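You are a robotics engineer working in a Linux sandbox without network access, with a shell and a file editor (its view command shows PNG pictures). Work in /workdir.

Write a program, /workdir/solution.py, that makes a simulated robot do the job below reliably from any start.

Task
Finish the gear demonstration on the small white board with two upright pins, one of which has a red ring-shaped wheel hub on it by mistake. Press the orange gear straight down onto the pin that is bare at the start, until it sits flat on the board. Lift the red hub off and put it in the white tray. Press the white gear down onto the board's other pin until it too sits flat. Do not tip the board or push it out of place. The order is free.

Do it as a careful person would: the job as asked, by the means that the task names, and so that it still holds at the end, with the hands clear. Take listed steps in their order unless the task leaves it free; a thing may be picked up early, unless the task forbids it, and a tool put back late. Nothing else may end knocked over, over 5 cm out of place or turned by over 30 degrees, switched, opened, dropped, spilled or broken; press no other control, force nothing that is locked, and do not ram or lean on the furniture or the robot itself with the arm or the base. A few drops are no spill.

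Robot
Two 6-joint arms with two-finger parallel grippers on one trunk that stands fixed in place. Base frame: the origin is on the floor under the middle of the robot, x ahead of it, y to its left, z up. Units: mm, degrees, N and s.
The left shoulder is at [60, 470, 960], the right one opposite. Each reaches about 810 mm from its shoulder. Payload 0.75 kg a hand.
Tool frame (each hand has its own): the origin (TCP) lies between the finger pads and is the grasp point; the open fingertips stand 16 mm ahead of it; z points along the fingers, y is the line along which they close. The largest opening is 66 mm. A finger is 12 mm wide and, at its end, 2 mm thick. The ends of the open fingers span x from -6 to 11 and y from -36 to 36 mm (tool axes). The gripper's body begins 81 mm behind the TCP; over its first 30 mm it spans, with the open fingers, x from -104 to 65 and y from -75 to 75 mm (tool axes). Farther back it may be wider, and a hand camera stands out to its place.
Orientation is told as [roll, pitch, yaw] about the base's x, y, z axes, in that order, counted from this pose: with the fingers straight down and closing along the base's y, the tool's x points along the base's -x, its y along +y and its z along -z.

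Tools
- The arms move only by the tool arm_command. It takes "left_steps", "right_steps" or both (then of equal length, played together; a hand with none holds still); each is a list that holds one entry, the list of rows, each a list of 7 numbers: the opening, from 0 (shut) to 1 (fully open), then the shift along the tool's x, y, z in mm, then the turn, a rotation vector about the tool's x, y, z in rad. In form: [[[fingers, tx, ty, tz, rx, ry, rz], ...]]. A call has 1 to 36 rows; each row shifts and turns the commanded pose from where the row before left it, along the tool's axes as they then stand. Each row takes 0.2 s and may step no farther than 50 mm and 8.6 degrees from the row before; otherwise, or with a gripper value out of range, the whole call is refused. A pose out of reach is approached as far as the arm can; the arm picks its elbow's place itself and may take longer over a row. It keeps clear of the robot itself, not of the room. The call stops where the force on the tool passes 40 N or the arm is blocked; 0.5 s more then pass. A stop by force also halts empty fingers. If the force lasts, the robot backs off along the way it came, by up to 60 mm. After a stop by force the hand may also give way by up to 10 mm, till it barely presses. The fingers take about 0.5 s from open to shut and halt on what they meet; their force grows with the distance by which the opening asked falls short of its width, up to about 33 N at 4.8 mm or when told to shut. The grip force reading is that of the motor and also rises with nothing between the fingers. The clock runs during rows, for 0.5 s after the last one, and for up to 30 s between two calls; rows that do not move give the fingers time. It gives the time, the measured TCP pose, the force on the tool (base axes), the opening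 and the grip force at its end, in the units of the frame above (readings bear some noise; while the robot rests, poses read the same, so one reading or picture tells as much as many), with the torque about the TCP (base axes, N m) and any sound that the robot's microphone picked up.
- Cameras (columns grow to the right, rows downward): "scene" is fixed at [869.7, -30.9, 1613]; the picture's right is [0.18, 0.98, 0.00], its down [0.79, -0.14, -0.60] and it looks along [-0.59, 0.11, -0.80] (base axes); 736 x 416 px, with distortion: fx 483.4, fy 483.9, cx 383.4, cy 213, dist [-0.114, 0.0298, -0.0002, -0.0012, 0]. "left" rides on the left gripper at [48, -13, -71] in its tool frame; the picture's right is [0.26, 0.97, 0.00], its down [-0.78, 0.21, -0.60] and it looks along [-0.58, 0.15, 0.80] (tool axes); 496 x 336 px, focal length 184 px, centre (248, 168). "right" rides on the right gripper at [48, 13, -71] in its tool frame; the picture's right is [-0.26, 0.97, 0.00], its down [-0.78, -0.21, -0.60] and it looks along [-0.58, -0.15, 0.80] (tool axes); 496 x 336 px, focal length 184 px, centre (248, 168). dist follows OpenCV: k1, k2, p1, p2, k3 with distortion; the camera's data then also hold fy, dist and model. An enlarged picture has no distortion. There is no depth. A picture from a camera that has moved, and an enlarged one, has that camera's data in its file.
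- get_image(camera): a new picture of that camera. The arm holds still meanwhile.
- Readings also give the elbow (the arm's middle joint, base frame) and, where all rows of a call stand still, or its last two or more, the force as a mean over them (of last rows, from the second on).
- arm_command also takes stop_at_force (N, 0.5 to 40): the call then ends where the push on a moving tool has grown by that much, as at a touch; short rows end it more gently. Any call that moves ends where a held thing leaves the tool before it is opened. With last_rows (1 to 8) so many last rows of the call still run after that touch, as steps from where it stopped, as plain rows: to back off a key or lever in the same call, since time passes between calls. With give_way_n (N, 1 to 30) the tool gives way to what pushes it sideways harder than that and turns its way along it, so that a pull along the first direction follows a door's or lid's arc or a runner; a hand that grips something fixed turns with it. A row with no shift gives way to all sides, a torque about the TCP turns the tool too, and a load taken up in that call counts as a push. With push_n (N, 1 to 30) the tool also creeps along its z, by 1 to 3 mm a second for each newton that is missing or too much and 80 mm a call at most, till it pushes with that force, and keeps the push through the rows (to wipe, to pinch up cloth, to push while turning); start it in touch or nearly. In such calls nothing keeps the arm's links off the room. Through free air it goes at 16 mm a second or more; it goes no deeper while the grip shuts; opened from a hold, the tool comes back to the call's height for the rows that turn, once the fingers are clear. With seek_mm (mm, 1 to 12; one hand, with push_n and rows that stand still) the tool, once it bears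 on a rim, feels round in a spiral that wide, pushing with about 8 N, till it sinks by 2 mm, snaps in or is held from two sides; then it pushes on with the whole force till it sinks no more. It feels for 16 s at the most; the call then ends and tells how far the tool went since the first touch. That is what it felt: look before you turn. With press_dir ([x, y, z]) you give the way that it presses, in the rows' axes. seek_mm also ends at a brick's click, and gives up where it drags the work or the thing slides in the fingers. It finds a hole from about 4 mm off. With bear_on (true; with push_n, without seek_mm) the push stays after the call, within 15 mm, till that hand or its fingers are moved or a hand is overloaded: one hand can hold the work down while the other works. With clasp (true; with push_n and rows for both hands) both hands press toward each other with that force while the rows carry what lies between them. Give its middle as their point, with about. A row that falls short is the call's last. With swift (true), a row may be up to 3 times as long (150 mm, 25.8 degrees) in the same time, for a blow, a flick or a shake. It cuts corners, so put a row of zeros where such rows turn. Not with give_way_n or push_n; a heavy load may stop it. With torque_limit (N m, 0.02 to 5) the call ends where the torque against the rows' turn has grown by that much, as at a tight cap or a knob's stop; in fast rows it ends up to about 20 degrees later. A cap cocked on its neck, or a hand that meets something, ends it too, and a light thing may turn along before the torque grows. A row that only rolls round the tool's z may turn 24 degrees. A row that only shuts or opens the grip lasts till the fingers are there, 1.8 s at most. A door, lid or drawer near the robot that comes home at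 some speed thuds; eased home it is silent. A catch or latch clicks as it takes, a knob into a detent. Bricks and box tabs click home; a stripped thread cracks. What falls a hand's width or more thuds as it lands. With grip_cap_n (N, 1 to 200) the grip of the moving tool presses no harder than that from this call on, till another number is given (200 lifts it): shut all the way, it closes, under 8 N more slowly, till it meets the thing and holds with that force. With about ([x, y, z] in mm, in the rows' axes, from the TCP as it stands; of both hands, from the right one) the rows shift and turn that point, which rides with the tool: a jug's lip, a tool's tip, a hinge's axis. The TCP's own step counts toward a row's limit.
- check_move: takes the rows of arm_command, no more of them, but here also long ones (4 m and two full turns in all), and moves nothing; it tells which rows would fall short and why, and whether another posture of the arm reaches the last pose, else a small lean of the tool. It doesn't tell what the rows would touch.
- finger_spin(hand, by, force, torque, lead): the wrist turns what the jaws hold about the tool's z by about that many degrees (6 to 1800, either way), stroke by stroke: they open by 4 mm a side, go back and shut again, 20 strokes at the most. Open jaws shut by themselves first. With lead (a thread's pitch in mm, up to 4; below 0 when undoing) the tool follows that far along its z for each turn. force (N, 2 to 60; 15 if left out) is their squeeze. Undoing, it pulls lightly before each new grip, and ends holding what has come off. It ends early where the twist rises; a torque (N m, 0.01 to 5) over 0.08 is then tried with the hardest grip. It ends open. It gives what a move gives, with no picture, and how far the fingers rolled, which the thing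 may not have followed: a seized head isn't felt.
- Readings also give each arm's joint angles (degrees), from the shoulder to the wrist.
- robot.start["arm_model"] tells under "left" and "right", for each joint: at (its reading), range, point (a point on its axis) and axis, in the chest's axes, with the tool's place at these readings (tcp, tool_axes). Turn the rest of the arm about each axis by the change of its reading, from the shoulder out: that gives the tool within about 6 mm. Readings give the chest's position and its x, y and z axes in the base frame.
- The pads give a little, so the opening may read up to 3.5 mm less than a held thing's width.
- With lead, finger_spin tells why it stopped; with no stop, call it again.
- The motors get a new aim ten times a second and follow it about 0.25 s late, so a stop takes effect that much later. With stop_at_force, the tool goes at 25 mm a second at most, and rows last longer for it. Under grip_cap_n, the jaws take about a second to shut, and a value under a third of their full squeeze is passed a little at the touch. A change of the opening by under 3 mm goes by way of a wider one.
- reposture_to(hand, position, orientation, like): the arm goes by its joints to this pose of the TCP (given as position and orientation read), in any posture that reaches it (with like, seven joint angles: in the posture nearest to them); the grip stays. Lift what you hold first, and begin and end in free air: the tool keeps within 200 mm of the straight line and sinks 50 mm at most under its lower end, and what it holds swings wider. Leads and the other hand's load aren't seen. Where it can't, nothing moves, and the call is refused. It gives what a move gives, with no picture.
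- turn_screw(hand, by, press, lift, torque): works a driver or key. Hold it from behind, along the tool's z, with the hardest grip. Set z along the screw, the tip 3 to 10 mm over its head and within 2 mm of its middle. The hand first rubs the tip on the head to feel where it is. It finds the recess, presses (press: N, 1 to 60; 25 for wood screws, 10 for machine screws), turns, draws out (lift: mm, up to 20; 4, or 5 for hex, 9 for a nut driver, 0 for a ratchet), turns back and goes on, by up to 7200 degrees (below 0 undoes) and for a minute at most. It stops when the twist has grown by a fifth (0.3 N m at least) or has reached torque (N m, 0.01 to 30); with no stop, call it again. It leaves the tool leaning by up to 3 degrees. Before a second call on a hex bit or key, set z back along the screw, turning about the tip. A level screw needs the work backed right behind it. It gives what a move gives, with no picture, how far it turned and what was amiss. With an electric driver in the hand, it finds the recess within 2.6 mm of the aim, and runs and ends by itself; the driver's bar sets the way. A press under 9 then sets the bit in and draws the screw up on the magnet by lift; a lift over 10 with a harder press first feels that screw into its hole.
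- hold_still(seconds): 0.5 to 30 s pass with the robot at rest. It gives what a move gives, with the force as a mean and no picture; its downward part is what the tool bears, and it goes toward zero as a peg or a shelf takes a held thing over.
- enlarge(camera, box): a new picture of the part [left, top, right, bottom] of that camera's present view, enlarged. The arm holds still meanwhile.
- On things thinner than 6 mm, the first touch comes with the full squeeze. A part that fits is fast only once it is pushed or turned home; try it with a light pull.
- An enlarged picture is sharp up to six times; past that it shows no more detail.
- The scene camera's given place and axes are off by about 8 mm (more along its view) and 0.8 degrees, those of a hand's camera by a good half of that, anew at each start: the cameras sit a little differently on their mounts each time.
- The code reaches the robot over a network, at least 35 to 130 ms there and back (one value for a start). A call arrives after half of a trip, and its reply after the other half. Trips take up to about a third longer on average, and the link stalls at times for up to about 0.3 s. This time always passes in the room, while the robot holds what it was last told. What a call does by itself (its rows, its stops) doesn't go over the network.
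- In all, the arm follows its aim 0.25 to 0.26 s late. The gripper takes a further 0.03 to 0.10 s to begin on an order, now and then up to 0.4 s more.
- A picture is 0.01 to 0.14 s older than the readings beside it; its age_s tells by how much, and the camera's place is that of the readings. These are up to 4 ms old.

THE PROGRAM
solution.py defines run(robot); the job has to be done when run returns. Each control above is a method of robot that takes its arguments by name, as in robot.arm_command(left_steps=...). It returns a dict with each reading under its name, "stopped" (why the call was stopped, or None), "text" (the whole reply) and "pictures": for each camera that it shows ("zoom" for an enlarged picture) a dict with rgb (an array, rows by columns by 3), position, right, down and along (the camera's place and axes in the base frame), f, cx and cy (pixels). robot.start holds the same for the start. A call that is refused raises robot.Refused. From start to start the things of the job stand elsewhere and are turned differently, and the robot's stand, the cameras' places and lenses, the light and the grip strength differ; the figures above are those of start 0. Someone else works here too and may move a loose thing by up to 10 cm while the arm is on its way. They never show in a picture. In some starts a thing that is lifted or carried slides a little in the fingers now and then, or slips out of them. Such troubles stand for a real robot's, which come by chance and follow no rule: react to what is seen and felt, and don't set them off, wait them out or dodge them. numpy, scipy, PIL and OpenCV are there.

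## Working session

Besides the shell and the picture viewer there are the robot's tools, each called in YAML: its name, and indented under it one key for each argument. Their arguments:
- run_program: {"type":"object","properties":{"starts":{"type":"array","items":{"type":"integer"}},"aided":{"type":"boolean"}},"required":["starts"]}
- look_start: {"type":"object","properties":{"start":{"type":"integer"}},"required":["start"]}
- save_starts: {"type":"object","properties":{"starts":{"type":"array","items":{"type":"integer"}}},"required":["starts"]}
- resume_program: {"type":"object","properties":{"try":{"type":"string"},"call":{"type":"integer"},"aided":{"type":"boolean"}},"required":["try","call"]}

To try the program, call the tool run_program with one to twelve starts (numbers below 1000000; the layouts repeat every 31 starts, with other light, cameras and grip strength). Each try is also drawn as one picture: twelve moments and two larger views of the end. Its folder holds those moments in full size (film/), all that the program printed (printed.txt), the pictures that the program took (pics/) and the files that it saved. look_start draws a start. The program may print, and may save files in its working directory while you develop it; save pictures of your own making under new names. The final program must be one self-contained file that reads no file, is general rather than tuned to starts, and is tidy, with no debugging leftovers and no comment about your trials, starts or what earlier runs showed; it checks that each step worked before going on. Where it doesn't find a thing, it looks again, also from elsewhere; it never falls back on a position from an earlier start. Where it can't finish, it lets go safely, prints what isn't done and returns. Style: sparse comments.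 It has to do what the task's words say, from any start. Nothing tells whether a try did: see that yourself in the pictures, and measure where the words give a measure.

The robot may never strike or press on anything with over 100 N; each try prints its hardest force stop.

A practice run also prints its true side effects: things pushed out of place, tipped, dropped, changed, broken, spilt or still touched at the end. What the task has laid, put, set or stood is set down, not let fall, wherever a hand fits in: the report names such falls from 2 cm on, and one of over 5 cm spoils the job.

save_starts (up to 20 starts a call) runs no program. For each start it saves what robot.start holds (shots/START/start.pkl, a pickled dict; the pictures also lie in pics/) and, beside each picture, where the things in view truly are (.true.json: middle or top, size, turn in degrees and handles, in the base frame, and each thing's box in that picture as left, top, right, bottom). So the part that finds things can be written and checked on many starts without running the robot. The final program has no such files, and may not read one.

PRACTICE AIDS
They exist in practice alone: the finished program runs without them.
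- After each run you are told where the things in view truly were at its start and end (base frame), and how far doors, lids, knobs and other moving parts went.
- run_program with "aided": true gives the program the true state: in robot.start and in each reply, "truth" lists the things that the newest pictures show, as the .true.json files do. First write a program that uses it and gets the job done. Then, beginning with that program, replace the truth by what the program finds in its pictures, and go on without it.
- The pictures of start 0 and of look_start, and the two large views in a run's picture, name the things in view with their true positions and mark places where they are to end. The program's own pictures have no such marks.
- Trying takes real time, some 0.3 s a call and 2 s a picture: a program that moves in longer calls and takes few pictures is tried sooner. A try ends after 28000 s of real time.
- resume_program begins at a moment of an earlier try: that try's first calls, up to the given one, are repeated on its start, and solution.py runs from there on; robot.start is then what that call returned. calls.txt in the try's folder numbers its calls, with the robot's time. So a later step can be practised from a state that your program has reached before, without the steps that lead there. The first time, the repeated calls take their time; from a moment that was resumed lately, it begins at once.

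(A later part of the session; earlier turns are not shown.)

```bash
cd /workdir && cat src/d_job.py
```

```text
# ---------------------------------------------------------------- the job

HOME = {"orange": "board", "hub": "tray", "white": "board"}
GEAR_PIN = {"orange": PIN_X[0], "white": PIN_X[1]}
SIZES = {**DISCS, **BOXES, "pin": (PIN_RADIUS, PIN_TOP)}
FLOORS = {"board": BOARD_HEIGHT, "tray": TRAY_FLOOR}
BODY = {"orange": GEAR_ROOT, "white": GEAR_ROOT, "hub": HUB_RADIUS}
PAD, TOE = np.array([3.5, 0.0, 14.0]), np.array([11.0, 0.0, 17.2])
BITE = 7.2
CARRY_Z = TABLE_Z + PIN_TOP + 13
LEANS, EASY_LEAN = range(10, 50, 5), 35
SIDE_VIEW = 36  # seen more nearly along the board, a held gear hides the board's end
PARKINGS = (0, 25, -20)
WORK_MIDDLE, WORK_HALF = (480, 0), (270, 560)
ATTEMPTS = 9


def grasp_pose(part, azimuth, lean, height=GEAR_HEIGHT):
    """The tool pose with the pads astride a disc and the fingertips just clear of what it lies on."""
    R = attitude(azimuth, lean)
    t = -R @ PAD
    t[2] = height - BITE - (R @ TOE)[2]
    return Pose(part.t, rotation_onto(UP, part.R[:, 2])) @ Pose(t, R)


def at_height(pose, z):
    return Pose.flat(*pose.t[:2], z, pose.yaw)


class Job:
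    def __init__(self, robot):
        self.robot = robot
        self.hands = [Hand(robot, "left"), Hand(robot, "right")]
        self.parts = {}
        self.table, self.scene_error = None, np.zeros(3)
        self.riding = {}
        self.fallen = set()
        self.bad_spots, self.failed_azimuths = [], []
        self.done = set()

    # ------------------------------------------------------------ where things are

    def note(self, name, pose):
        self.parts[name] = pose
        self.riding.pop(name, None)
        if name == "board":
            self.parts.update({rider: pose @ place for rider, place in self.riding.items()})
        elif name in DISCS:
            place = self.parts["board"].inverse() @ pose
            if all(abs(place.t[:2]) < BOARD_HALF) and place.t[2] > BOARD_HEIGHT / 2:
                self.riding[name] = place

    def goal(self, name):
        if name == "hub":
            return self.parts["tray"] @ Pose(TRAY_FLOOR * UP)
        return self.parts["board"] @ Pose((GEAR_PIN[name], 0, BOARD_HEIGHT))

    def covers(self, hand, name):
        """The discs that may hide a part from a hand's camera."""
        poses = {other: hand.load if other == hand.holding else self.parts[other]
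                 for other in DISCS if other != name and (other == hand.holding or other in self.riding)}
        covers = [(pose, DISCS[other][0] + 1, DISCS[other][1]) for other, pose in poses.items()]
        return covers + [(pose, BOSS_RADIUS, BOSS_HEIGHT) for other, pose in poses.items() if other != "hub"]

    def clearance(self, points, name, flare=0.0):
        """Distance of points at a part's underside from all other things, less a flare with their height."""
        room = np.full(len(points), 1000.0)
        pins = [("pin", self.parts["board"] @ Pose((x, 0, 0))) for x in PIN_X]
        for other, pose in [*self.parts.items(), *pins]:
            local = pose.inverse() @ points
            size, height = SIZES[other]
            if other not in BOXES:
                distance = np.hypot(local[:, 0], local[:, 1]) - size
            else:
                distance = np.linalg.norm(np.maximum(abs(local[:, :2]) - size, 0), axis=1)
                if other == "tray":
                    distance += np.maximum((size - abs(local[:, :2])).min(1) - 7, 0)
            above = height - local[:, 2]
            if other != name:
                room = np.where(above > 2, np.minimum(room, distance - flare * above), room)
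        return room

    def scene_plan(self):
        view = View(self.robot.get_image(camera="scene")["pictures"]["scene"])
        view.camera = view.camera.shifted(self.scene_error)
        return Plan(view, WORK_MIDDLE, WORK_HALF, TABLE_Z + 10)

    def overview(self, names):
        """Rough places from the scene camera; returns the names still to be seen."""
        plan = self.scene_plan()
        for index, name in enumerate(names):
            if not self.spot(plan, name):
                return names[index:]
        return []

    def box_under(self, point, margin=0.0):
        return [box for box in BOXES if box in self.parts
                and all(abs(self.parts[box].inverse() @ (*point[:2], TABLE_Z))[:2] < np.add(BOXES[box][0], margin))]

    def ground(self, point):
        return TABLE_Z + max([FLOORS[box] for box in self.box_under(point)], default=0)

    def spot(self, plan, name):
        """Take the likeliest place of a part in a plan as its rough pose."""
        known = self.parts.get(name)
        near = (known or self.parts["board"]).t if self.parts else plan.candidates("hub")[0][1:3]
        best, least = None, 0.5 if name in BOXES else 0.6
        for sign in [name, "teeth"] if name == "white" else [name]:
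            for score, x, y, yaw in plan.candidates(sign):
                distance = gap((x, y), near)
                score -= 0.3 * ramp(distance, 250, 450) if self.parts else distance > BOARD_HALF[0]
                mistaken = sign in ("white", *BOXES) and set(self.box_under((x, y), 10)) - {name}
                if score > least and not mistaken:
                    best, least = Pose.flat(x, y, TABLE_Z, yaw), score
        if best is None:
            return False
        if name in BOXES:
            ahead = known.yaw if known else heading(np.subtract(near[:2], best.t[:2]))
            best = at_height(best.spun(180 * (abs(wrap(best.yaw - ahead)) > 90)), TABLE_Z)
        else:
            best = at_height(best, self.ground(best.t))
        self.note(name, best)
        return True

    def survey(self):
        missing = ["board", "tray", *DISCS]
        for outward in PARKINGS:
            for hand in self.hands:
                self.park(hand, outward)
            missing = self.overview(missing)
            if not missing:
                break
        else:
            raise Failure(f"could not find the {missing[0]}")
        footprints = [self.parts[name] @ corners(BOXES[name][0], 0) for name in BOXES]
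        footprints += [ring(self.parts[name], BODY[name]) for name in DISCS]
        self.table = cv2.convexHull(np.vstack(footprints)[:, :2].astype(np.float32))

    def align_scene(self, hand):
        """Correct the scene camera's places by a close look at the board."""
        rough = self.parts["board"].t
        self.locate(hand, "board")
        if gap(rough, self.parts["board"].t) < 50:
            self.scene_error = (self.parts["board"].t - rough) * [1, 1, 0]
            self.table += self.scene_error[:2].astype(np.float32)
            for name in {"tray", *DISCS} - set(self.riding):
                self.parts[name] = self.parts[name].shifted(self.scene_error)
        self.see(hand, "hub")

    def extent(self, name):
        """Points around a part, for framing it."""
        if name in DISCS:
            return ring(self.parts[name], DISCS[name][0] + 13)
        half, height = BOXES[name]
        return self.parts[name] @ np.vstack([corners(np.add(half, 15), z) for z in (0, height)])

    def see(self, hand, name, view=None, placed=False):
        """Measure a part that lies about where it is expected (placed: just there).

        What lies flat also levels the hand.
        """
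        known, shared = self.parts[name], view is not None
        view = view or hand.zoom(self.extent(name))
        view.camera = hand.tool @ hand.mount
        doubt = (0.95 if placed else 30.0, *((3.0, 2.0) if hand.levelled else (10.0, 4.0)))
        fit = match(view, name, known, self.covers(hand, name), doubt)
        pose = fit.pose
        needed = PLAUSIBLE if placed or name in DISCS else LIKELY
        if fit.quality < needed or fit.spread > (9.0 if name == "tray" else 1.0):
            return False
        if name in DISCS and not has_colour(view, name, pose):
            return False
        if hand.levelled:
            flat = pose.tilt < 3 and abs(pose.t[2] - known.t[2]) < 4 and known.tilt < 0.01
        else:
            flat = pose.tilt < 9
        if name == "tray" and hand.levelled:
            pose = at_height(pose, TABLE_Z)
        elif name in BOXES or flat and not shared:
            pose = hand.relevel(pose, known)
        self.note(name, pose)
        return True

    def see_load(self, hand, view=None):
        """Measure how the held part sits in the fingers."""
        name = hand.holding
        if hand.width > 2 * BODY[name] - 12:
            view = view or hand.zoom(ring(hand.load, DISCS[name][0] + 12))
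            fit = match(view, name, hand.load)
            needed = PLAUSIBLE if np.linalg.norm(fit.pose.t - hand.load.t) < 1.5 else LIKELY
            if fit.quality > needed and np.linalg.norm(hand.tool.inverse() @ fit.pose.t - PAD) < 25:
                hand.held = hand.tool.inverse() @ fit.pose
                return
        raise Failure(f"lost hold of the {name}")

    def hover(self, hand, name, aside=(0, 0)):
        """Go to where the camera sees a part between the fingers."""
        point = self.parts[name].t + [*aside, 0]
        azimuth = hand.azimuth(point)
        if hand.holding:
            lean = np.degrees(np.arccos(-hand.tool.R[2, 2]))
            pose = grasp_pose(Pose((*point[:2], CARRY_Z + 4)), azimuth, lean)
        else:
            pose = grasp_pose(Pose((*point[:2], max(point[2], TABLE_Z + BOARD_HEIGHT))), azimuth,
                              min(self.lean(hand, point), EASY_LEAN))
            close = name in DISCS and not any(aside)
            pose = pose @ Pose((0, 0, -50) if close else (20, 0, -110))
        self.travel(hand, hand.pulled_in(pose, EASY_REACH + 8))

    def search(self, hand, name, aside=(0, 0)):
        """Look for a part with the hand camera, at and around its last known place."""
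        self.hover(hand, name, aside)
        if not hand.calibrated and not hand.levelled:
            hand.calibrate()
        if not any(aside) and self.see(hand, name):
            return True
        for _ in range(2):
            height = TABLE_Z + SIZES[name][1]
            plan = Plan(hand.snapshot(), self.parts[name].t, (165, 165), height, self.covers(hand, name))
            if not self.spot(plan, name):
                return False
            self.hover(hand, name)
            if self.see(hand, name):
                return True
        return False

    def locate(self, hand, name):
        """Find a part: where it was, else anywhere in the scene camera's view, else from around its place."""
        last = self.parts[name]
        if self.search(hand, name):
            return
        for outward in PARKINGS:
            for other in self.hands:
                if not other.holding:
                    self.park(other, outward)
            if not self.overview([name]) and self.search(hand, name):
                return
        for aside in ((70, 70), (70, -70), (-70, 70), (-70, -70)):
            self.note(name, last)
            if self.search(hand, name, aside):
                return
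        self.note(name, last)
        raise Failure(f"could not find the {name}")

    # ------------------------------------------------------------ moving about

    def travel(self, hand, pose):
        """Rise clear of everything, then go to a pose."""
        tool = hand.tool
        lift = CARRY_Z - (hand.load.t[2] if hand.holding else (tool @ TOE)[2])
        raised = hand.pulled_in(tool.shifted(lift * UP), LONGEST_REACH)
        stops = [raised] if lift > 4 and gap(tool.t, pose.t) > 6 else []
        hand.parked = None
        hand.move(*stops, pose, pace=20 if hand.holding else 30)

    def park(self, hand, outward=0):
        azimuth = (outward - 15) * np.sign(hand.shoulder[1])
        point = hand.shoulder + 270 * turn("z", azimuth)[:, 0]
        pose = Pose((*point[:2], TABLE_Z + 190), attitude(azimuth, 5))
        if hand.parked != outward:
            if hand.tool.t[2] < TABLE_Z + 100:
                self.travel(hand, hand.pulled_in(hand.tool.shifted(40 * UP - 60 * hand.tool.R[:, 2]), EASY_REACH))
            hand.move(pose, pace=40)
        hand.parked = outward

    def lean(self, hand, point, aside=0):
        """The least lean of the fingers with which a hand, turned aside, reaches a point."""
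        for lean in LEANS:
            pose = grasp_pose(Pose((*point[:2], CARRY_Z)), hand.azimuth(point) + aside, lean)
            if hand.stretch(pose) < EASY_REACH + max(lean - EASY_LEAN, 0):
                return lean
        return np.inf

    def roomiest(self, hand, name, poses, opening, penalties=0):
        """Which of several tool poses at a part is in reach and leaves most room around the fingers."""
        def merit(pose):
            fingers = pose @ [[x, s * (opening / 2 + 3), TOE[2]] for x in (-4, TOE[0]) for s in (-1, 1)]
            fingers[:, 2] = (pose @ TOE)[2] + BITE - DISCS[name][1]
            stretch = hand.stretch(pose.shifted((CARRY_Z - fingers[0, 2]) * UP))
            aside = abs(wrap(heading(-pose.R[:, 0]) - hand.azimuth(pose.t)))
            return (min(self.clearance(fingers, name, 0.55).min(), 3) - 0.05 * aside
                    - 10 * max(stretch - EASY_REACH - 10, 0))
        return np.argmax(np.subtract([merit(pose) for pose in poses], penalties))

    def free_spot(self, name, hands):
        """A clear place on the table that the hands reach."""
        (left, low), (right, high) = self.table[:, 0].min(0), self.table[:, 0].max(0)
        points = np.array([(x, y, TABLE_Z) for x in np.arange(left, right, 10) for y in np.arange(low, high, 10)
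                           if cv2.pointPolygonTest(self.table, (float(x), float(y)), True) > 8
                           and all(gap((x, y), spot) > 50 for spot in self.bad_spots)])
        farthest = np.max([np.linalg.norm(points[:, :2] - hand.shoulder[:2], axis=1) for hand in hands], axis=0)
        merit = np.minimum(self.clearance(points, name), 62) - 0.02 * farthest - 0.5 * np.maximum(farthest - 645, 0)
        return Pose(points[merit.argmax()])

    # ------------------------------------------------------------ handling

    def choose_grasp(self, hand, name, least_lean):
        """The azimuth and lean for taking a part, away from those that have just failed."""
        part = self.parts[name]
        options = [(hand.azimuth(part.t) + aside, lean) for aside in range(-90, 91, 5)
                   for lean in range(least_lean, min(least_lean + 20, max(LEANS)) + 1, 10)]
        penalties = [0.4 * lean + sum(3 * (abs(wrap(azimuth - other)) < 20) for other in self.failed_azimuths)
                     for azimuth, lean in options]
        poses = [grasp_pose(part, *option, DISCS[name][1]) for option in options]
        return options[self.roomiest(hand, name, poses, hand.opening, penalties)]

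    def pick(self, hand, name, least_lean):
        hand.opening = 2 * BODY[name] + 12
        azimuth, lean = self.choose_grasp(hand, name, least_lean)
        self.failed_azimuths.append(azimuth)
        grasp = grasp_pose(self.parts[name], azimuth, lean, DISCS[name][1])
        for tolerance in (2.0, 2.0, 2.3, 2.6, 3.0, 3.0):
            hand.settle(grasp.shifted(14 * UP))
            if not self.see(hand, name):
                raise Failure(f"the {name} is not where it was")
            grasp = grasp_pose(self.parts[name], azimuth, lean, DISCS[name][1])
            if gap(grasp.t, hand.tool.t) < tolerance and np.linalg.norm(to_rotvec(grasp.R.T @ hand.tool.R)) < 0.025:
                break
        else:
            raise Failure(f"could not line up with the {name}")
        hand.lower(hand.tool.t[2] - grasp.t[2], 4)
        if hand.tool.t[2] - grasp.t[2] > 0.7:
            hand.lower(min(hand.tool.t[2] - grasp.t[2], 3))
        if hand.tool.t[2] - grasp.t[2] > 2.5:
            raise Failure(f"the fingers met something beside the {name}")
        hand.holding, hand.held = name, hand.tool.inverse() @ self.parts[name]
        hand.grip(0, 5)
        if abs(hand.width + 1.5 - 2 * BODY[name]) > 4:
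            raise Failure(f"the grip on the {name} is wrong")
        self.riding.pop(name, None)
        self.fallen.discard(name)
        self.failed_azimuths.clear()
        hand.move(hand.tool.shifted((CARRY_Z - hand.load.t[2]) * UP), pace=8)
        self.see_load(hand)

    def pose_over(self, hand, place, yaws=range(0, 360, 5), penalties=0):
        """The best tool pose that lays the held part at a place, turned to one of the yaws."""
        poses = [Pose(place.t, turn("z", yaw)) @ hand.held.inverse() for yaw in yaws]
        return poses[self.roomiest(hand, hand.holding, poses, 2 * BODY[hand.holding] + 7, penalties)]

    def release(self, hand):
        name, load = hand.holding, hand.load
        hand.relax()
        hand.grip(2 * BODY[name] + 7)
        hand.holding = None
        hand.move(hand.tool.shifted(22 * UP), pace=6)
        hand.opening = FULL_OPENING
        return load

    def set_down(self, hand, place):
        """Lower the held part onto a level surface and let go once that bears it."""
        name = hand.holding
        yaw = (self.pose_over(hand, place) @ hand.held).yaw
        self.travel(hand, Pose.flat(*place.t[:2], CARRY_Z, yaw) @ hand.held.inverse())
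        self.see_load(hand)
        hand.move(Pose.flat(*place.t[:2], place.t[2] + 6, yaw) @ hand.held.inverse(), pace=6, free=False)
        for _ in range(5):
            before = hand.tool.t[2]
            depth = np.clip(hand.load.t[2] - place.t[2] + 1, 3, 7)
            hand.lower(depth)
            if before - hand.tool.t[2] < 1.2:
                break
        if abs(hand.load.t[2] - place.t[2]) > 10:
            self.bad_spots.append(place.t)
            raise Failure(f"no level place for the {name}")
        self.note(name, at_height(self.release(hand), place.t[2]))

    def see_over(self, hand, box):
        """Measure the held part and the board or tray under it in one picture."""
        view = hand.zoom(np.vstack([self.extent(box), ring(hand.load, GEAR_TIP + 5)]))
        self.see_load(hand, view)
        for gear in self.mounted():
            # A gear is surer to find than the plain edges of the board, so it leads the search.
            if box == "board" and self.see(hand, gear, view):
                self.parts[box] = self.parts[box].shifted((self.parts[gear].t - self.goal(gear).t) * [1, 1, 0])
                self.note(gear, self.parts[gear])
                return self.see(hand, box, view, placed=True)
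        return self.see(hand, box, view)

    def mounted(self):
        return [gear for gear in GEAR_PIN if gear in self.done]

    def mounting_yaw(self, hand, tried):
        """A yaw of the held gear on the board at which its teeth mesh, best with the board's end in view."""
        name, board = hand.holding, self.parts["board"]
        yaws = np.arange(0, 360, 5)
        for gear in self.mounted():
            yaws = board.yaw - self.parts[gear].yaw + (np.arange(TEETH) + 0.5) * 360 / TEETH
        sight = heading(-(hand.held.inverse() @ hand.mount.t)) - heading([GEAR_PIN[name], 0])
        penalties = 3.0 * (abs(wrap(yaws + sight)) < SIDE_VIEW)
        for other in tried:
            penalties += 1.5 * (abs(wrap(yaws - other)) < 15)
        return (self.pose_over(hand, self.goal(name), yaws + board.yaw, penalties) @ hand.held).yaw - board.yaw

    def thread(self, hand, yaw):
        """Steer the held gear over its pin and lower it; tells whether the pin went in."""
        name, pin_top = hand.holding, TABLE_Z + PIN_TOP
        nudges = [0.0, 0.8, -0.8]  # along the line of sight, where the camera is least sure

        def over_pin(z):
            gear = self.goal(name) @ Pose.flat(0, 0, z - TABLE_Z - BOARD_HEIGHT, yaw)
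            return (gear @ hand.held.inverse()).shifted(nudges[0] * hand.tool.R[:, 0] * [1, 1, 0])

        self.travel(hand, over_pin(CARRY_Z))
        for look in range(18):
            before = self.goal(name).t - hand.rise * UP
            if not self.see_over(hand, "board"):
                break
            change = self.goal(name).t - hand.rise * UP - before
            jump = np.linalg.norm(change)
            miss = (over_pin(pin_top) @ hand.held.t - hand.load.t)[:2]
            height = hand.load.t[2] - pin_top
            if np.hypot(*miss) < min(0.6 + 0.04 * look, 0.9) and hand.load.tilt < 1.2 and height < 5.5 and jump < 2.5:
                hand.lower(max(height, -3) + 5, aside=miss)
                if 0.8 < pin_top - hand.load.t[2] <= 2.5:
                    hand.lower(3)
                if pin_top - hand.load.t[2] > 2.5:
                    return True
                del nudges[0]
            if hand.load.t[2] < pin_top + 1.2:
                hand.move(hand.tool.shifted((pin_top + 5 - hand.load.t[2]) * UP), pace=4, free=False)
            if not nudges:
                break
            if jump > 12:
                self.travel(hand, over_pin(CARRY_Z))
            else:
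                damping = 0.4 * (height < 9 and jump < 1.5)
                hand.settle(over_pin(pin_top + (6 if height > 9 else 3.2)).shifted(-damping * change * [1, 1, 0]))
        return False

    def mount(self, hand):
        """Line the held gear's bore up with its pin and press it down onto the board."""
        name, tried = hand.holding, []
        for _ in range(5):
            board, yaw = self.parts["board"], self.mounting_yaw(hand, tried)
            if self.thread(hand, yaw):
                break
            self.locate(hand, "board")
            if gap(board.t, self.parts["board"].t) < 15:
                tried.append(yaw)
        else:
            raise Failure(f"the {name} gear did not find its pin")
        seat = self.goal(name).t
        hand.lower(hand.load.t[2] - seat[2] + 1.5, aside=(seat - hand.load.t)[:2])
        for _ in range(2):
            if hand.load.t[2] - seat[2] > 0.7:
                hand.lower(2)
        self.note(name, at_height(self.release(hand), seat[2]))

    def put_in_tray(self, hand):
        self.travel(hand, self.pose_over(hand, self.goal("hub")).shifted((CARRY_Z - TABLE_Z) * UP))
        if not self.see_over(hand, "tray"):
            self.locate(hand, "tray")
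        self.set_down(hand, self.goal("hub"))

    def in_place(self, name):
        place = self.goal(name).inverse() @ self.parts[name]
        if name == "hub":
            return all(abs(place.t[:2]) < np.subtract(TRAY_HALF, HUB_RADIUS - 3)) and place.t[2] < 7 and place.tilt < 9
        return gap(place.t, (0, 0)) < 8 and place.t[2] < 3.5 and place.tilt < 4

    def check(self, hand, name):
        """Look whether a part is where it belongs, if possible with both in one picture."""
        box = HOME[name]
        for _ in range(2):
            self.hover(hand, box)
            view = hand.zoom(self.extent(box))
            if self.see(hand, box, view) and self.see(hand, name, view):
                break
            self.locate(hand, box)
            self.locate(hand, name)
        return self.in_place(name)

    def route(self, hand, name):
        """The lean with which a hand takes a part, and whether it goes all the way to the goal."""
        aside = SIDE_VIEW * (name == "white")
        there = {other: self.lean(other, self.goal(name).t, aside) for other in self.hands}
        here = self.lean(hand, self.parts[name].t)
        if max(here, there[hand]) <= max(min(there.values()), EASY_LEAN):
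            return max(here, there[hand]), True
        return max(here, self.lean(hand, self.free_spot(name, self.hands).t)), False

    def choose(self, name, present=None):
        """The hand for a part; one that is already there is kept if it does nearly as well."""
        def cost(hand):
            lean, direct = self.route(hand, name)
            return lean + 100 * (not direct) - 6 * (hand is present), gap(hand.shoulder, self.parts[name].t)
        return min(self.hands, key=cost)

    def let_go(self, hand):
        """After a mishap: put down what is still held and get clear."""
        name = hand.holding
        if name and hand.width > 2 * BODY[name] - 12 and hand.load.t[2] > self.parts[name].t[2] + 5:
            for _ in range(3):
                with suppress(Failure):
                    self.set_down(hand, self.free_spot(name, [hand]))
                    break
        if hand.holding:
            self.note(name, at_height(hand.load, self.ground(hand.load.t)))
            self.fallen.add(name)
            hand.holding = None
        with suppress(Failure):
            hand.grip(FULL_OPENING)
        with suppress(Failure):
            lift = max(CARRY_Z - (hand.tool @ TOE)[2], 0)
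            hand.move(hand.pulled_in(hand.tool.shifted(lift * UP), LONGEST_REACH), pace=10)

    def approach(self, hand, name):
        for other in self.hands:
            if other is not hand:
                self.park(other)
        if not any(other.levelled for other in self.hands):
            self.align_scene(hand)
        if name in self.fallen and not hand.levelled:
            self.locate(hand, HOME[name])
        self.locate(hand, name)

    def carry(self, hand, name):
        """Take a part to its goal, or to where the other hand reaches it; tells whether it is in place."""
        near = gap(self.parts[name].t, self.goal(name).t) < (TRAY_HALF[0] if name == "hub" else BODY[name])
        if near and self.check(hand, name):
            return True
        lean, direct = self.route(hand, name)
        if lean == np.inf:
            raise Failure(f"the {name} or its place is out of reach")
        self.pick(hand, name, lean)
        if not direct:
            self.set_down(hand, self.free_spot(name, self.hands))
            return False
        if name == "hub":
            self.put_in_tray(hand)
        else:
            self.mount(hand)
        return self.check(hand, name)

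    def bring(self, name):
        trouble = f"the {name} does not stay in place"
        for _ in range(ATTEMPTS):
            hand = self.choose(name)
            try:
                self.approach(hand, name)
                better = self.choose(name, hand)
                if better is not hand:
                    hand = better
                    self.approach(hand, name)
                if self.carry(hand, name):
                    self.note(name, at_height(self.parts[name], self.goal(name).t[2]))
                    self.done.add(name)
                    return
            except Failure as failure:
                trouble = failure
                self.let_go(hand)
        raise Failure(trouble)

    def review(self):
        """With the hands clear, strike off what the scene camera shows away from its place."""
        for hand in self.hands:
            self.park(hand)
        plan = self.scene_plan()
        for name, box in (("orange", "board"), ("hub", "tray")):
            part, under = plan.candidates(name)[0], plan.candidates(box)[0]
            if min(part[0], under[0]) > 0.7 and gap(part[1:3], under[1:3]) > max(BOXES[box][0]) - 15:
                self.done.discard(name)


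def run(robot):
    job = Job(robot)
    steps = {"orange": "the orange gear is not on its pin", "hub": "the red hub is not in the tray",
             "white": "the white gear is not on its pin"}
    try:
        job.survey()
        for name in steps:
            job.bring(name)
        job.review()
        for name in steps:
            if name not in job.done:
                job.bring(name)
    except Exception as error:
        print("Gave up:", error)
    for hand in job.hands:
        with suppress(Failure, robot.Refused):
            if hand.holding:
                job.let_go(hand)
            job.park(hand)
    missing = [text for name, text in steps.items() if name not in job.done]
    if missing:
        print("Not done:", "; ".join(missing))
    else:
        print("Done: both gears sit on their pins and the hub is in the tray.")
```

```bash
cd /workdir && cat src/b_arm.py src/c_eye.py
```

```text
# ---------------------------------------------------------------- arm

FINGERS_DOWN = np.diag([-1.0, 1.0, -1.0])
JOINTS = [0, 1, 3, 4, 5, 6]
DEAD_BAND = np.radians([0.15, 1.3, 0.5, 0.17, 0.25, 0.2])
SAG = np.radians([0.0, -1.7, -0.7, 0.0, 0.0, 0.0])
RUN_UP = np.radians([0.9, 0.8, 1.4, 1.3, -1.5, 1.3])
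EASY_REACH, LONGEST_REACH = 578.0, 597.0
FULL_OPENING = 66.0


def attitude(azimuth, lean):
    """Fingers down but leaning out toward the azimuth, closing horizontally."""
    return turn("z", azimuth) @ turn("y", -lean) @ FINGERS_DOWN


def between(a, b, pace, swing=6.0):
    spin = to_rotvec(a.R.T @ b.R)
    count = int(max(np.linalg.norm(b.t - a.t) / pace, np.degrees(np.linalg.norm(spin)) / swing)) + 1
    return [Pose(a.t + (b.t - a.t) * k / count, a.R @ from_rotvec(spin * k / count))
            for k in range(1, count + 1)]


class Arm:
    """Moves one arm, allowing for the sag and the friction of each joint."""

    def __init__(self, robot, side):
        self.robot, self.side = robot, side
        model = robot.start["arm_model"][side]
        chest = Pose(robot.start["chest position"], np.transpose(robot.start["chest axes"]))
        self.zero = np.radians(model["at"])[JOINTS]
        self.points = chest @ np.array(model["point"])[JOINTS]
        axes = np.array(model["axis"])[JOINTS] @ chest.R.T
        self.axes = axes / np.linalg.norm(axes, axis=1, keepdims=True)
        self.home = chest @ Pose(model["tcp"], Rotation.from_matrix(np.transpose(model["tool_axes"])).as_matrix())
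        self.shoulder, self.wrist = self.points[1], self.home.inverse() @ self.points[4]
        self.level, self.rise = np.eye(3), 0.0
        self.joints = self.zero
        self.take(robot.start)
        self.opening = FULL_OPENING
        self.drift, self.play, self.gain = np.zeros(6), np.zeros(6), 0.0
        self.command = self.aim(self.joints, self.play)

    def take(self, reply):
        side = self.side
        self.read = Pose(reply[side + "_position"], turn("xyz", reply[side + "_orientation"]) @ FINGERS_DOWN)
        self.width = reply[side + "_width"]
        self.joints = self.solve(self.read, np.radians(reply[side + "_joint angles"])[JOINTS])

    @property
    def tool(self):
        """The reading, with its height and tilt corrected by what the camera has seen."""
        return Pose(self.read.t + self.rise * UP, self.read.R @ self.level)

    def as_read(self, tool):
        return Pose(tool.t - self.rise * UP, tool.R @ self.level.T)

    def forward(self, joints):
        moved, axes, points = Pose(), [], []
        for axis, point, angle in zip(self.axes, self.points, joints - self.zero):
            axes.append(moved.R @ axis)
            points.append(moved @ point)
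            spin = from_rotvec(axis * angle)
            moved = moved @ Pose(point - spin @ point, spin)
        pose = moved @ self.home
        return pose, np.hstack([np.cross(axes, pose.t - points), axes]).T

    def solve(self, pose, joints):
        for _ in range(40):
            now, jacobian = self.forward(joints)
            step = np.linalg.lstsq(jacobian, np.r_[pose.t - now.t, to_rotvec(pose.R @ now.R.T)], rcond=None)[0]
            joints = joints + step * min(1.0, 0.25 / (abs(step).max() + 1e-12))
            if abs(step).max() < 1e-5:
                break
        return joints

    def stretch(self, tool):
        return float(np.linalg.norm(self.as_read(tool) @ self.wrist - self.shoulder))

    def azimuth(self, point):
        return heading(np.subtract(point[:2], self.shoulder[:2]))

    def pulled_in(self, tool, reach):
        for _ in range(200):
            if self.stretch(tool) <= reach:
                break
            tool = tool.shifted(-3 * turn("z", self.azimuth(tool.t))[:, 0])
        return tool

    def aim(self, joints, play):
        """The command that brings the joints to these angles; play: the way each last turned."""
        lever = np.ones(6)
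        lever[1] = gap(self.forward(joints)[0].t, self.shoulder) / 600
        return self.forward(joints + self.drift + lever * (SAG + play * DEAD_BAND))[0]

    def send(self, commands):
        rows, self.gain = [], 0.0
        for command in commands:
            for pose in between(self.command, command, 48.0, 8.3):
                step = self.command.inverse() @ pose
                rows.append([self.opening / FULL_OPENING, *step.t.tolist(), *to_rotvec(step.R).tolist()])
                self.command = pose
        for first in range(0, len(rows), 36):
            reply = self.robot.arm_command(**{self.side + "_steps": [rows[first:first + 36]]})
            self.take(reply)
            if reply["stopped"]:
                self.command = self.aim(self.joints, self.play)
                raise Failure(f"the {self.side} arm was stopped: {reply['stopped']}")

    def follow(self, path, free=True):
        """Go through joint positions, one to a row."""
        commands, before = [], self.joints
        for joints in path:
            self.play = np.clip(self.play + (joints - before) / np.radians(0.08), -1, 1)
            commands.append(self.aim(joints, self.play))
            before = joints
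        start = self.read
        self.send(commands)
        if free:
            self.gain = 0.7 if np.linalg.norm(self.read.t - start.t) > 5 else 0.45
            self.learn(path[-1])

    def learn(self, wanted):
        """Allow in later moves for what the joints missed in the last free one."""
        self.drift = self.drift + self.gain * np.clip(wanted - self.joints, -0.02, 0.02)

    def path(self, targets, pace):
        pose, path = self.read, [self.joints]
        for target in targets:
            if self.stretch(target) > LONGEST_REACH:
                raise Failure("a place is out of reach")
            for pose in between(pose, self.as_read(target), pace):
                path.append(self.solve(pose, path[-1]))
            path.append(path[-1])
        return path[1:]

    def move(self, *targets, pace=25.0, free=True):
        """Go through tool poses along straight lines."""
        self.follow(self.path(targets, pace), free)

    def settle(self, *targets):
        """Like move, but every joint arrives turning as in a descent, which makes the arm repeat well."""
        path = self.path(targets, 25.0)[:-1]
        end = path.pop()
        self.follow(path + [end - share * RUN_UP for share in (1, 1, 1, 0.6, 0.35, 0.18, 0.08, 0.03, 0, 0)])

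    def lower(self, depth, pace=2.5, aside=(0, 0)):
        """Go down; the soft joints turn any excess into about a newton per mm."""
        end = self.command.shifted([*aside, -depth])
        self.send([pose.shifted([*(end.t - pose.t)[:2], 0]) for pose in between(self.command, end, pace)] + [end])

    def relax(self):
        """Stay put, but stop pressing."""
        self.play = 0.6 * self.play
        self.send([self.aim(self.joints, self.play)])

    def grip(self, opening, rows=4):
        self.opening = opening
        self.send([self.command] * rows)


# ---------------------------------------------------------------- hand and its camera

GRIPPER_SIDE = turn("y", -20) @ [-1, 0, 0]  # the camera sees its own gripper only on this side of itself


def enclose(pixels, size):
    """The smallest useful zoom box around pixels."""
    size = np.array(size, float)
    low, high = np.clip(pixels.min(0), 0, size), np.clip(pixels.max(0), 0, size)
    half = size * np.clip(((high - low) / size).max(), 1 / 6, 1) / 2
    middle = np.clip((low + high) / 2, half, size - half)
    return [int(round(edge)) for edge in (*(middle - half), *(middle + half))]


def ring(pose, radius):
    return pose @ np.vstack([arc(z * UP, radius, 16)[:, :3] for z in (0, BOSS_HEIGHT)])


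class Hand(Arm):
    def __init__(self, robot, side):
        super().__init__(robot, side)
        self.lens = robot.start["pictures"][side]
        self.mount = self.given_mount = self.read.inverse() @ picture_pose(self.lens)
        self.calibrated = self.levelled = False
        self.holding = self.held = self.parked = None

    @property
    def load(self):
        """Where the held part is."""
        return self.tool @ self.held

    def view(self, picture):
        self.read = picture_pose(picture) @ self.given_mount.inverse()
        before, self.joints = self.joints, self.solve(self.read, self.joints)
        self.learn(before)
        fingers = [self.tool @ finger for finger in finger_corners(self.width, 35)]
        return View(picture, self.tool @ self.mount, GRIPPER_SIDE @ self.mount.R, fingers)

    def snapshot(self):
        return self.view(self.robot.get_image(camera=self.side)["pictures"][self.side])

    def zoom(self, points):
        local = (self.tool @ self.mount).inverse() @ points
        pixels = local[:, :2] / np.maximum(local[:, 2:], 10) * self.lens["f"] + [self.lens["cx"], self.lens["cy"]]
        box = enclose(pixels, self.lens["rgb"].shape[1::-1])
        return self.view(self.robot.enlarge(camera=self.side, box=box)["pictures"]["zoom"])

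    def calibrate(self):
        """Find where the camera truly sits, from the outline of the open fingertips."""
        view = self.zoom(ring(self.tool @ Pose(TIP_CORNER - [4, 0, 14]), 42))
        shade = view.rgb.max(2)
        view.rgb = np.dstack([100 * ramp(shade / np.percentile(shade, 75), 0.25, 0.55)] * 3).astype(np.float32)
        view.room[4:-4, 4:-4] = 10
        outline = finger_outline(self.width)
        start = best_matches(view, lambda eye: outline, [self.tool], 12)[0]
        fit = refine(view, lambda eye: outline, start, self.tool, (10, 10, 0.4, 0.4), 6)
        if fit.quality > LIKELY:
            self.mount = fit.pose.inverse() @ view.camera
            self.calibrated = True

    def relevel(self, seen, known):
        """Correct the hand's height and tilt so that a seen part gets those of the known pose."""
        tool = self.tool
        spin = rotation_onto(seen.R[:, 2], known.R[:, 2])
        place = tool.t + spin @ (seen.t - tool.t)
        self.level = self.read.R.T @ spin @ tool.R
        self.rise += known.t[2] - place[2]
        self.levelled = True
        return Pose((*place[:2], known.t[2]), spin @ seen.R)
```

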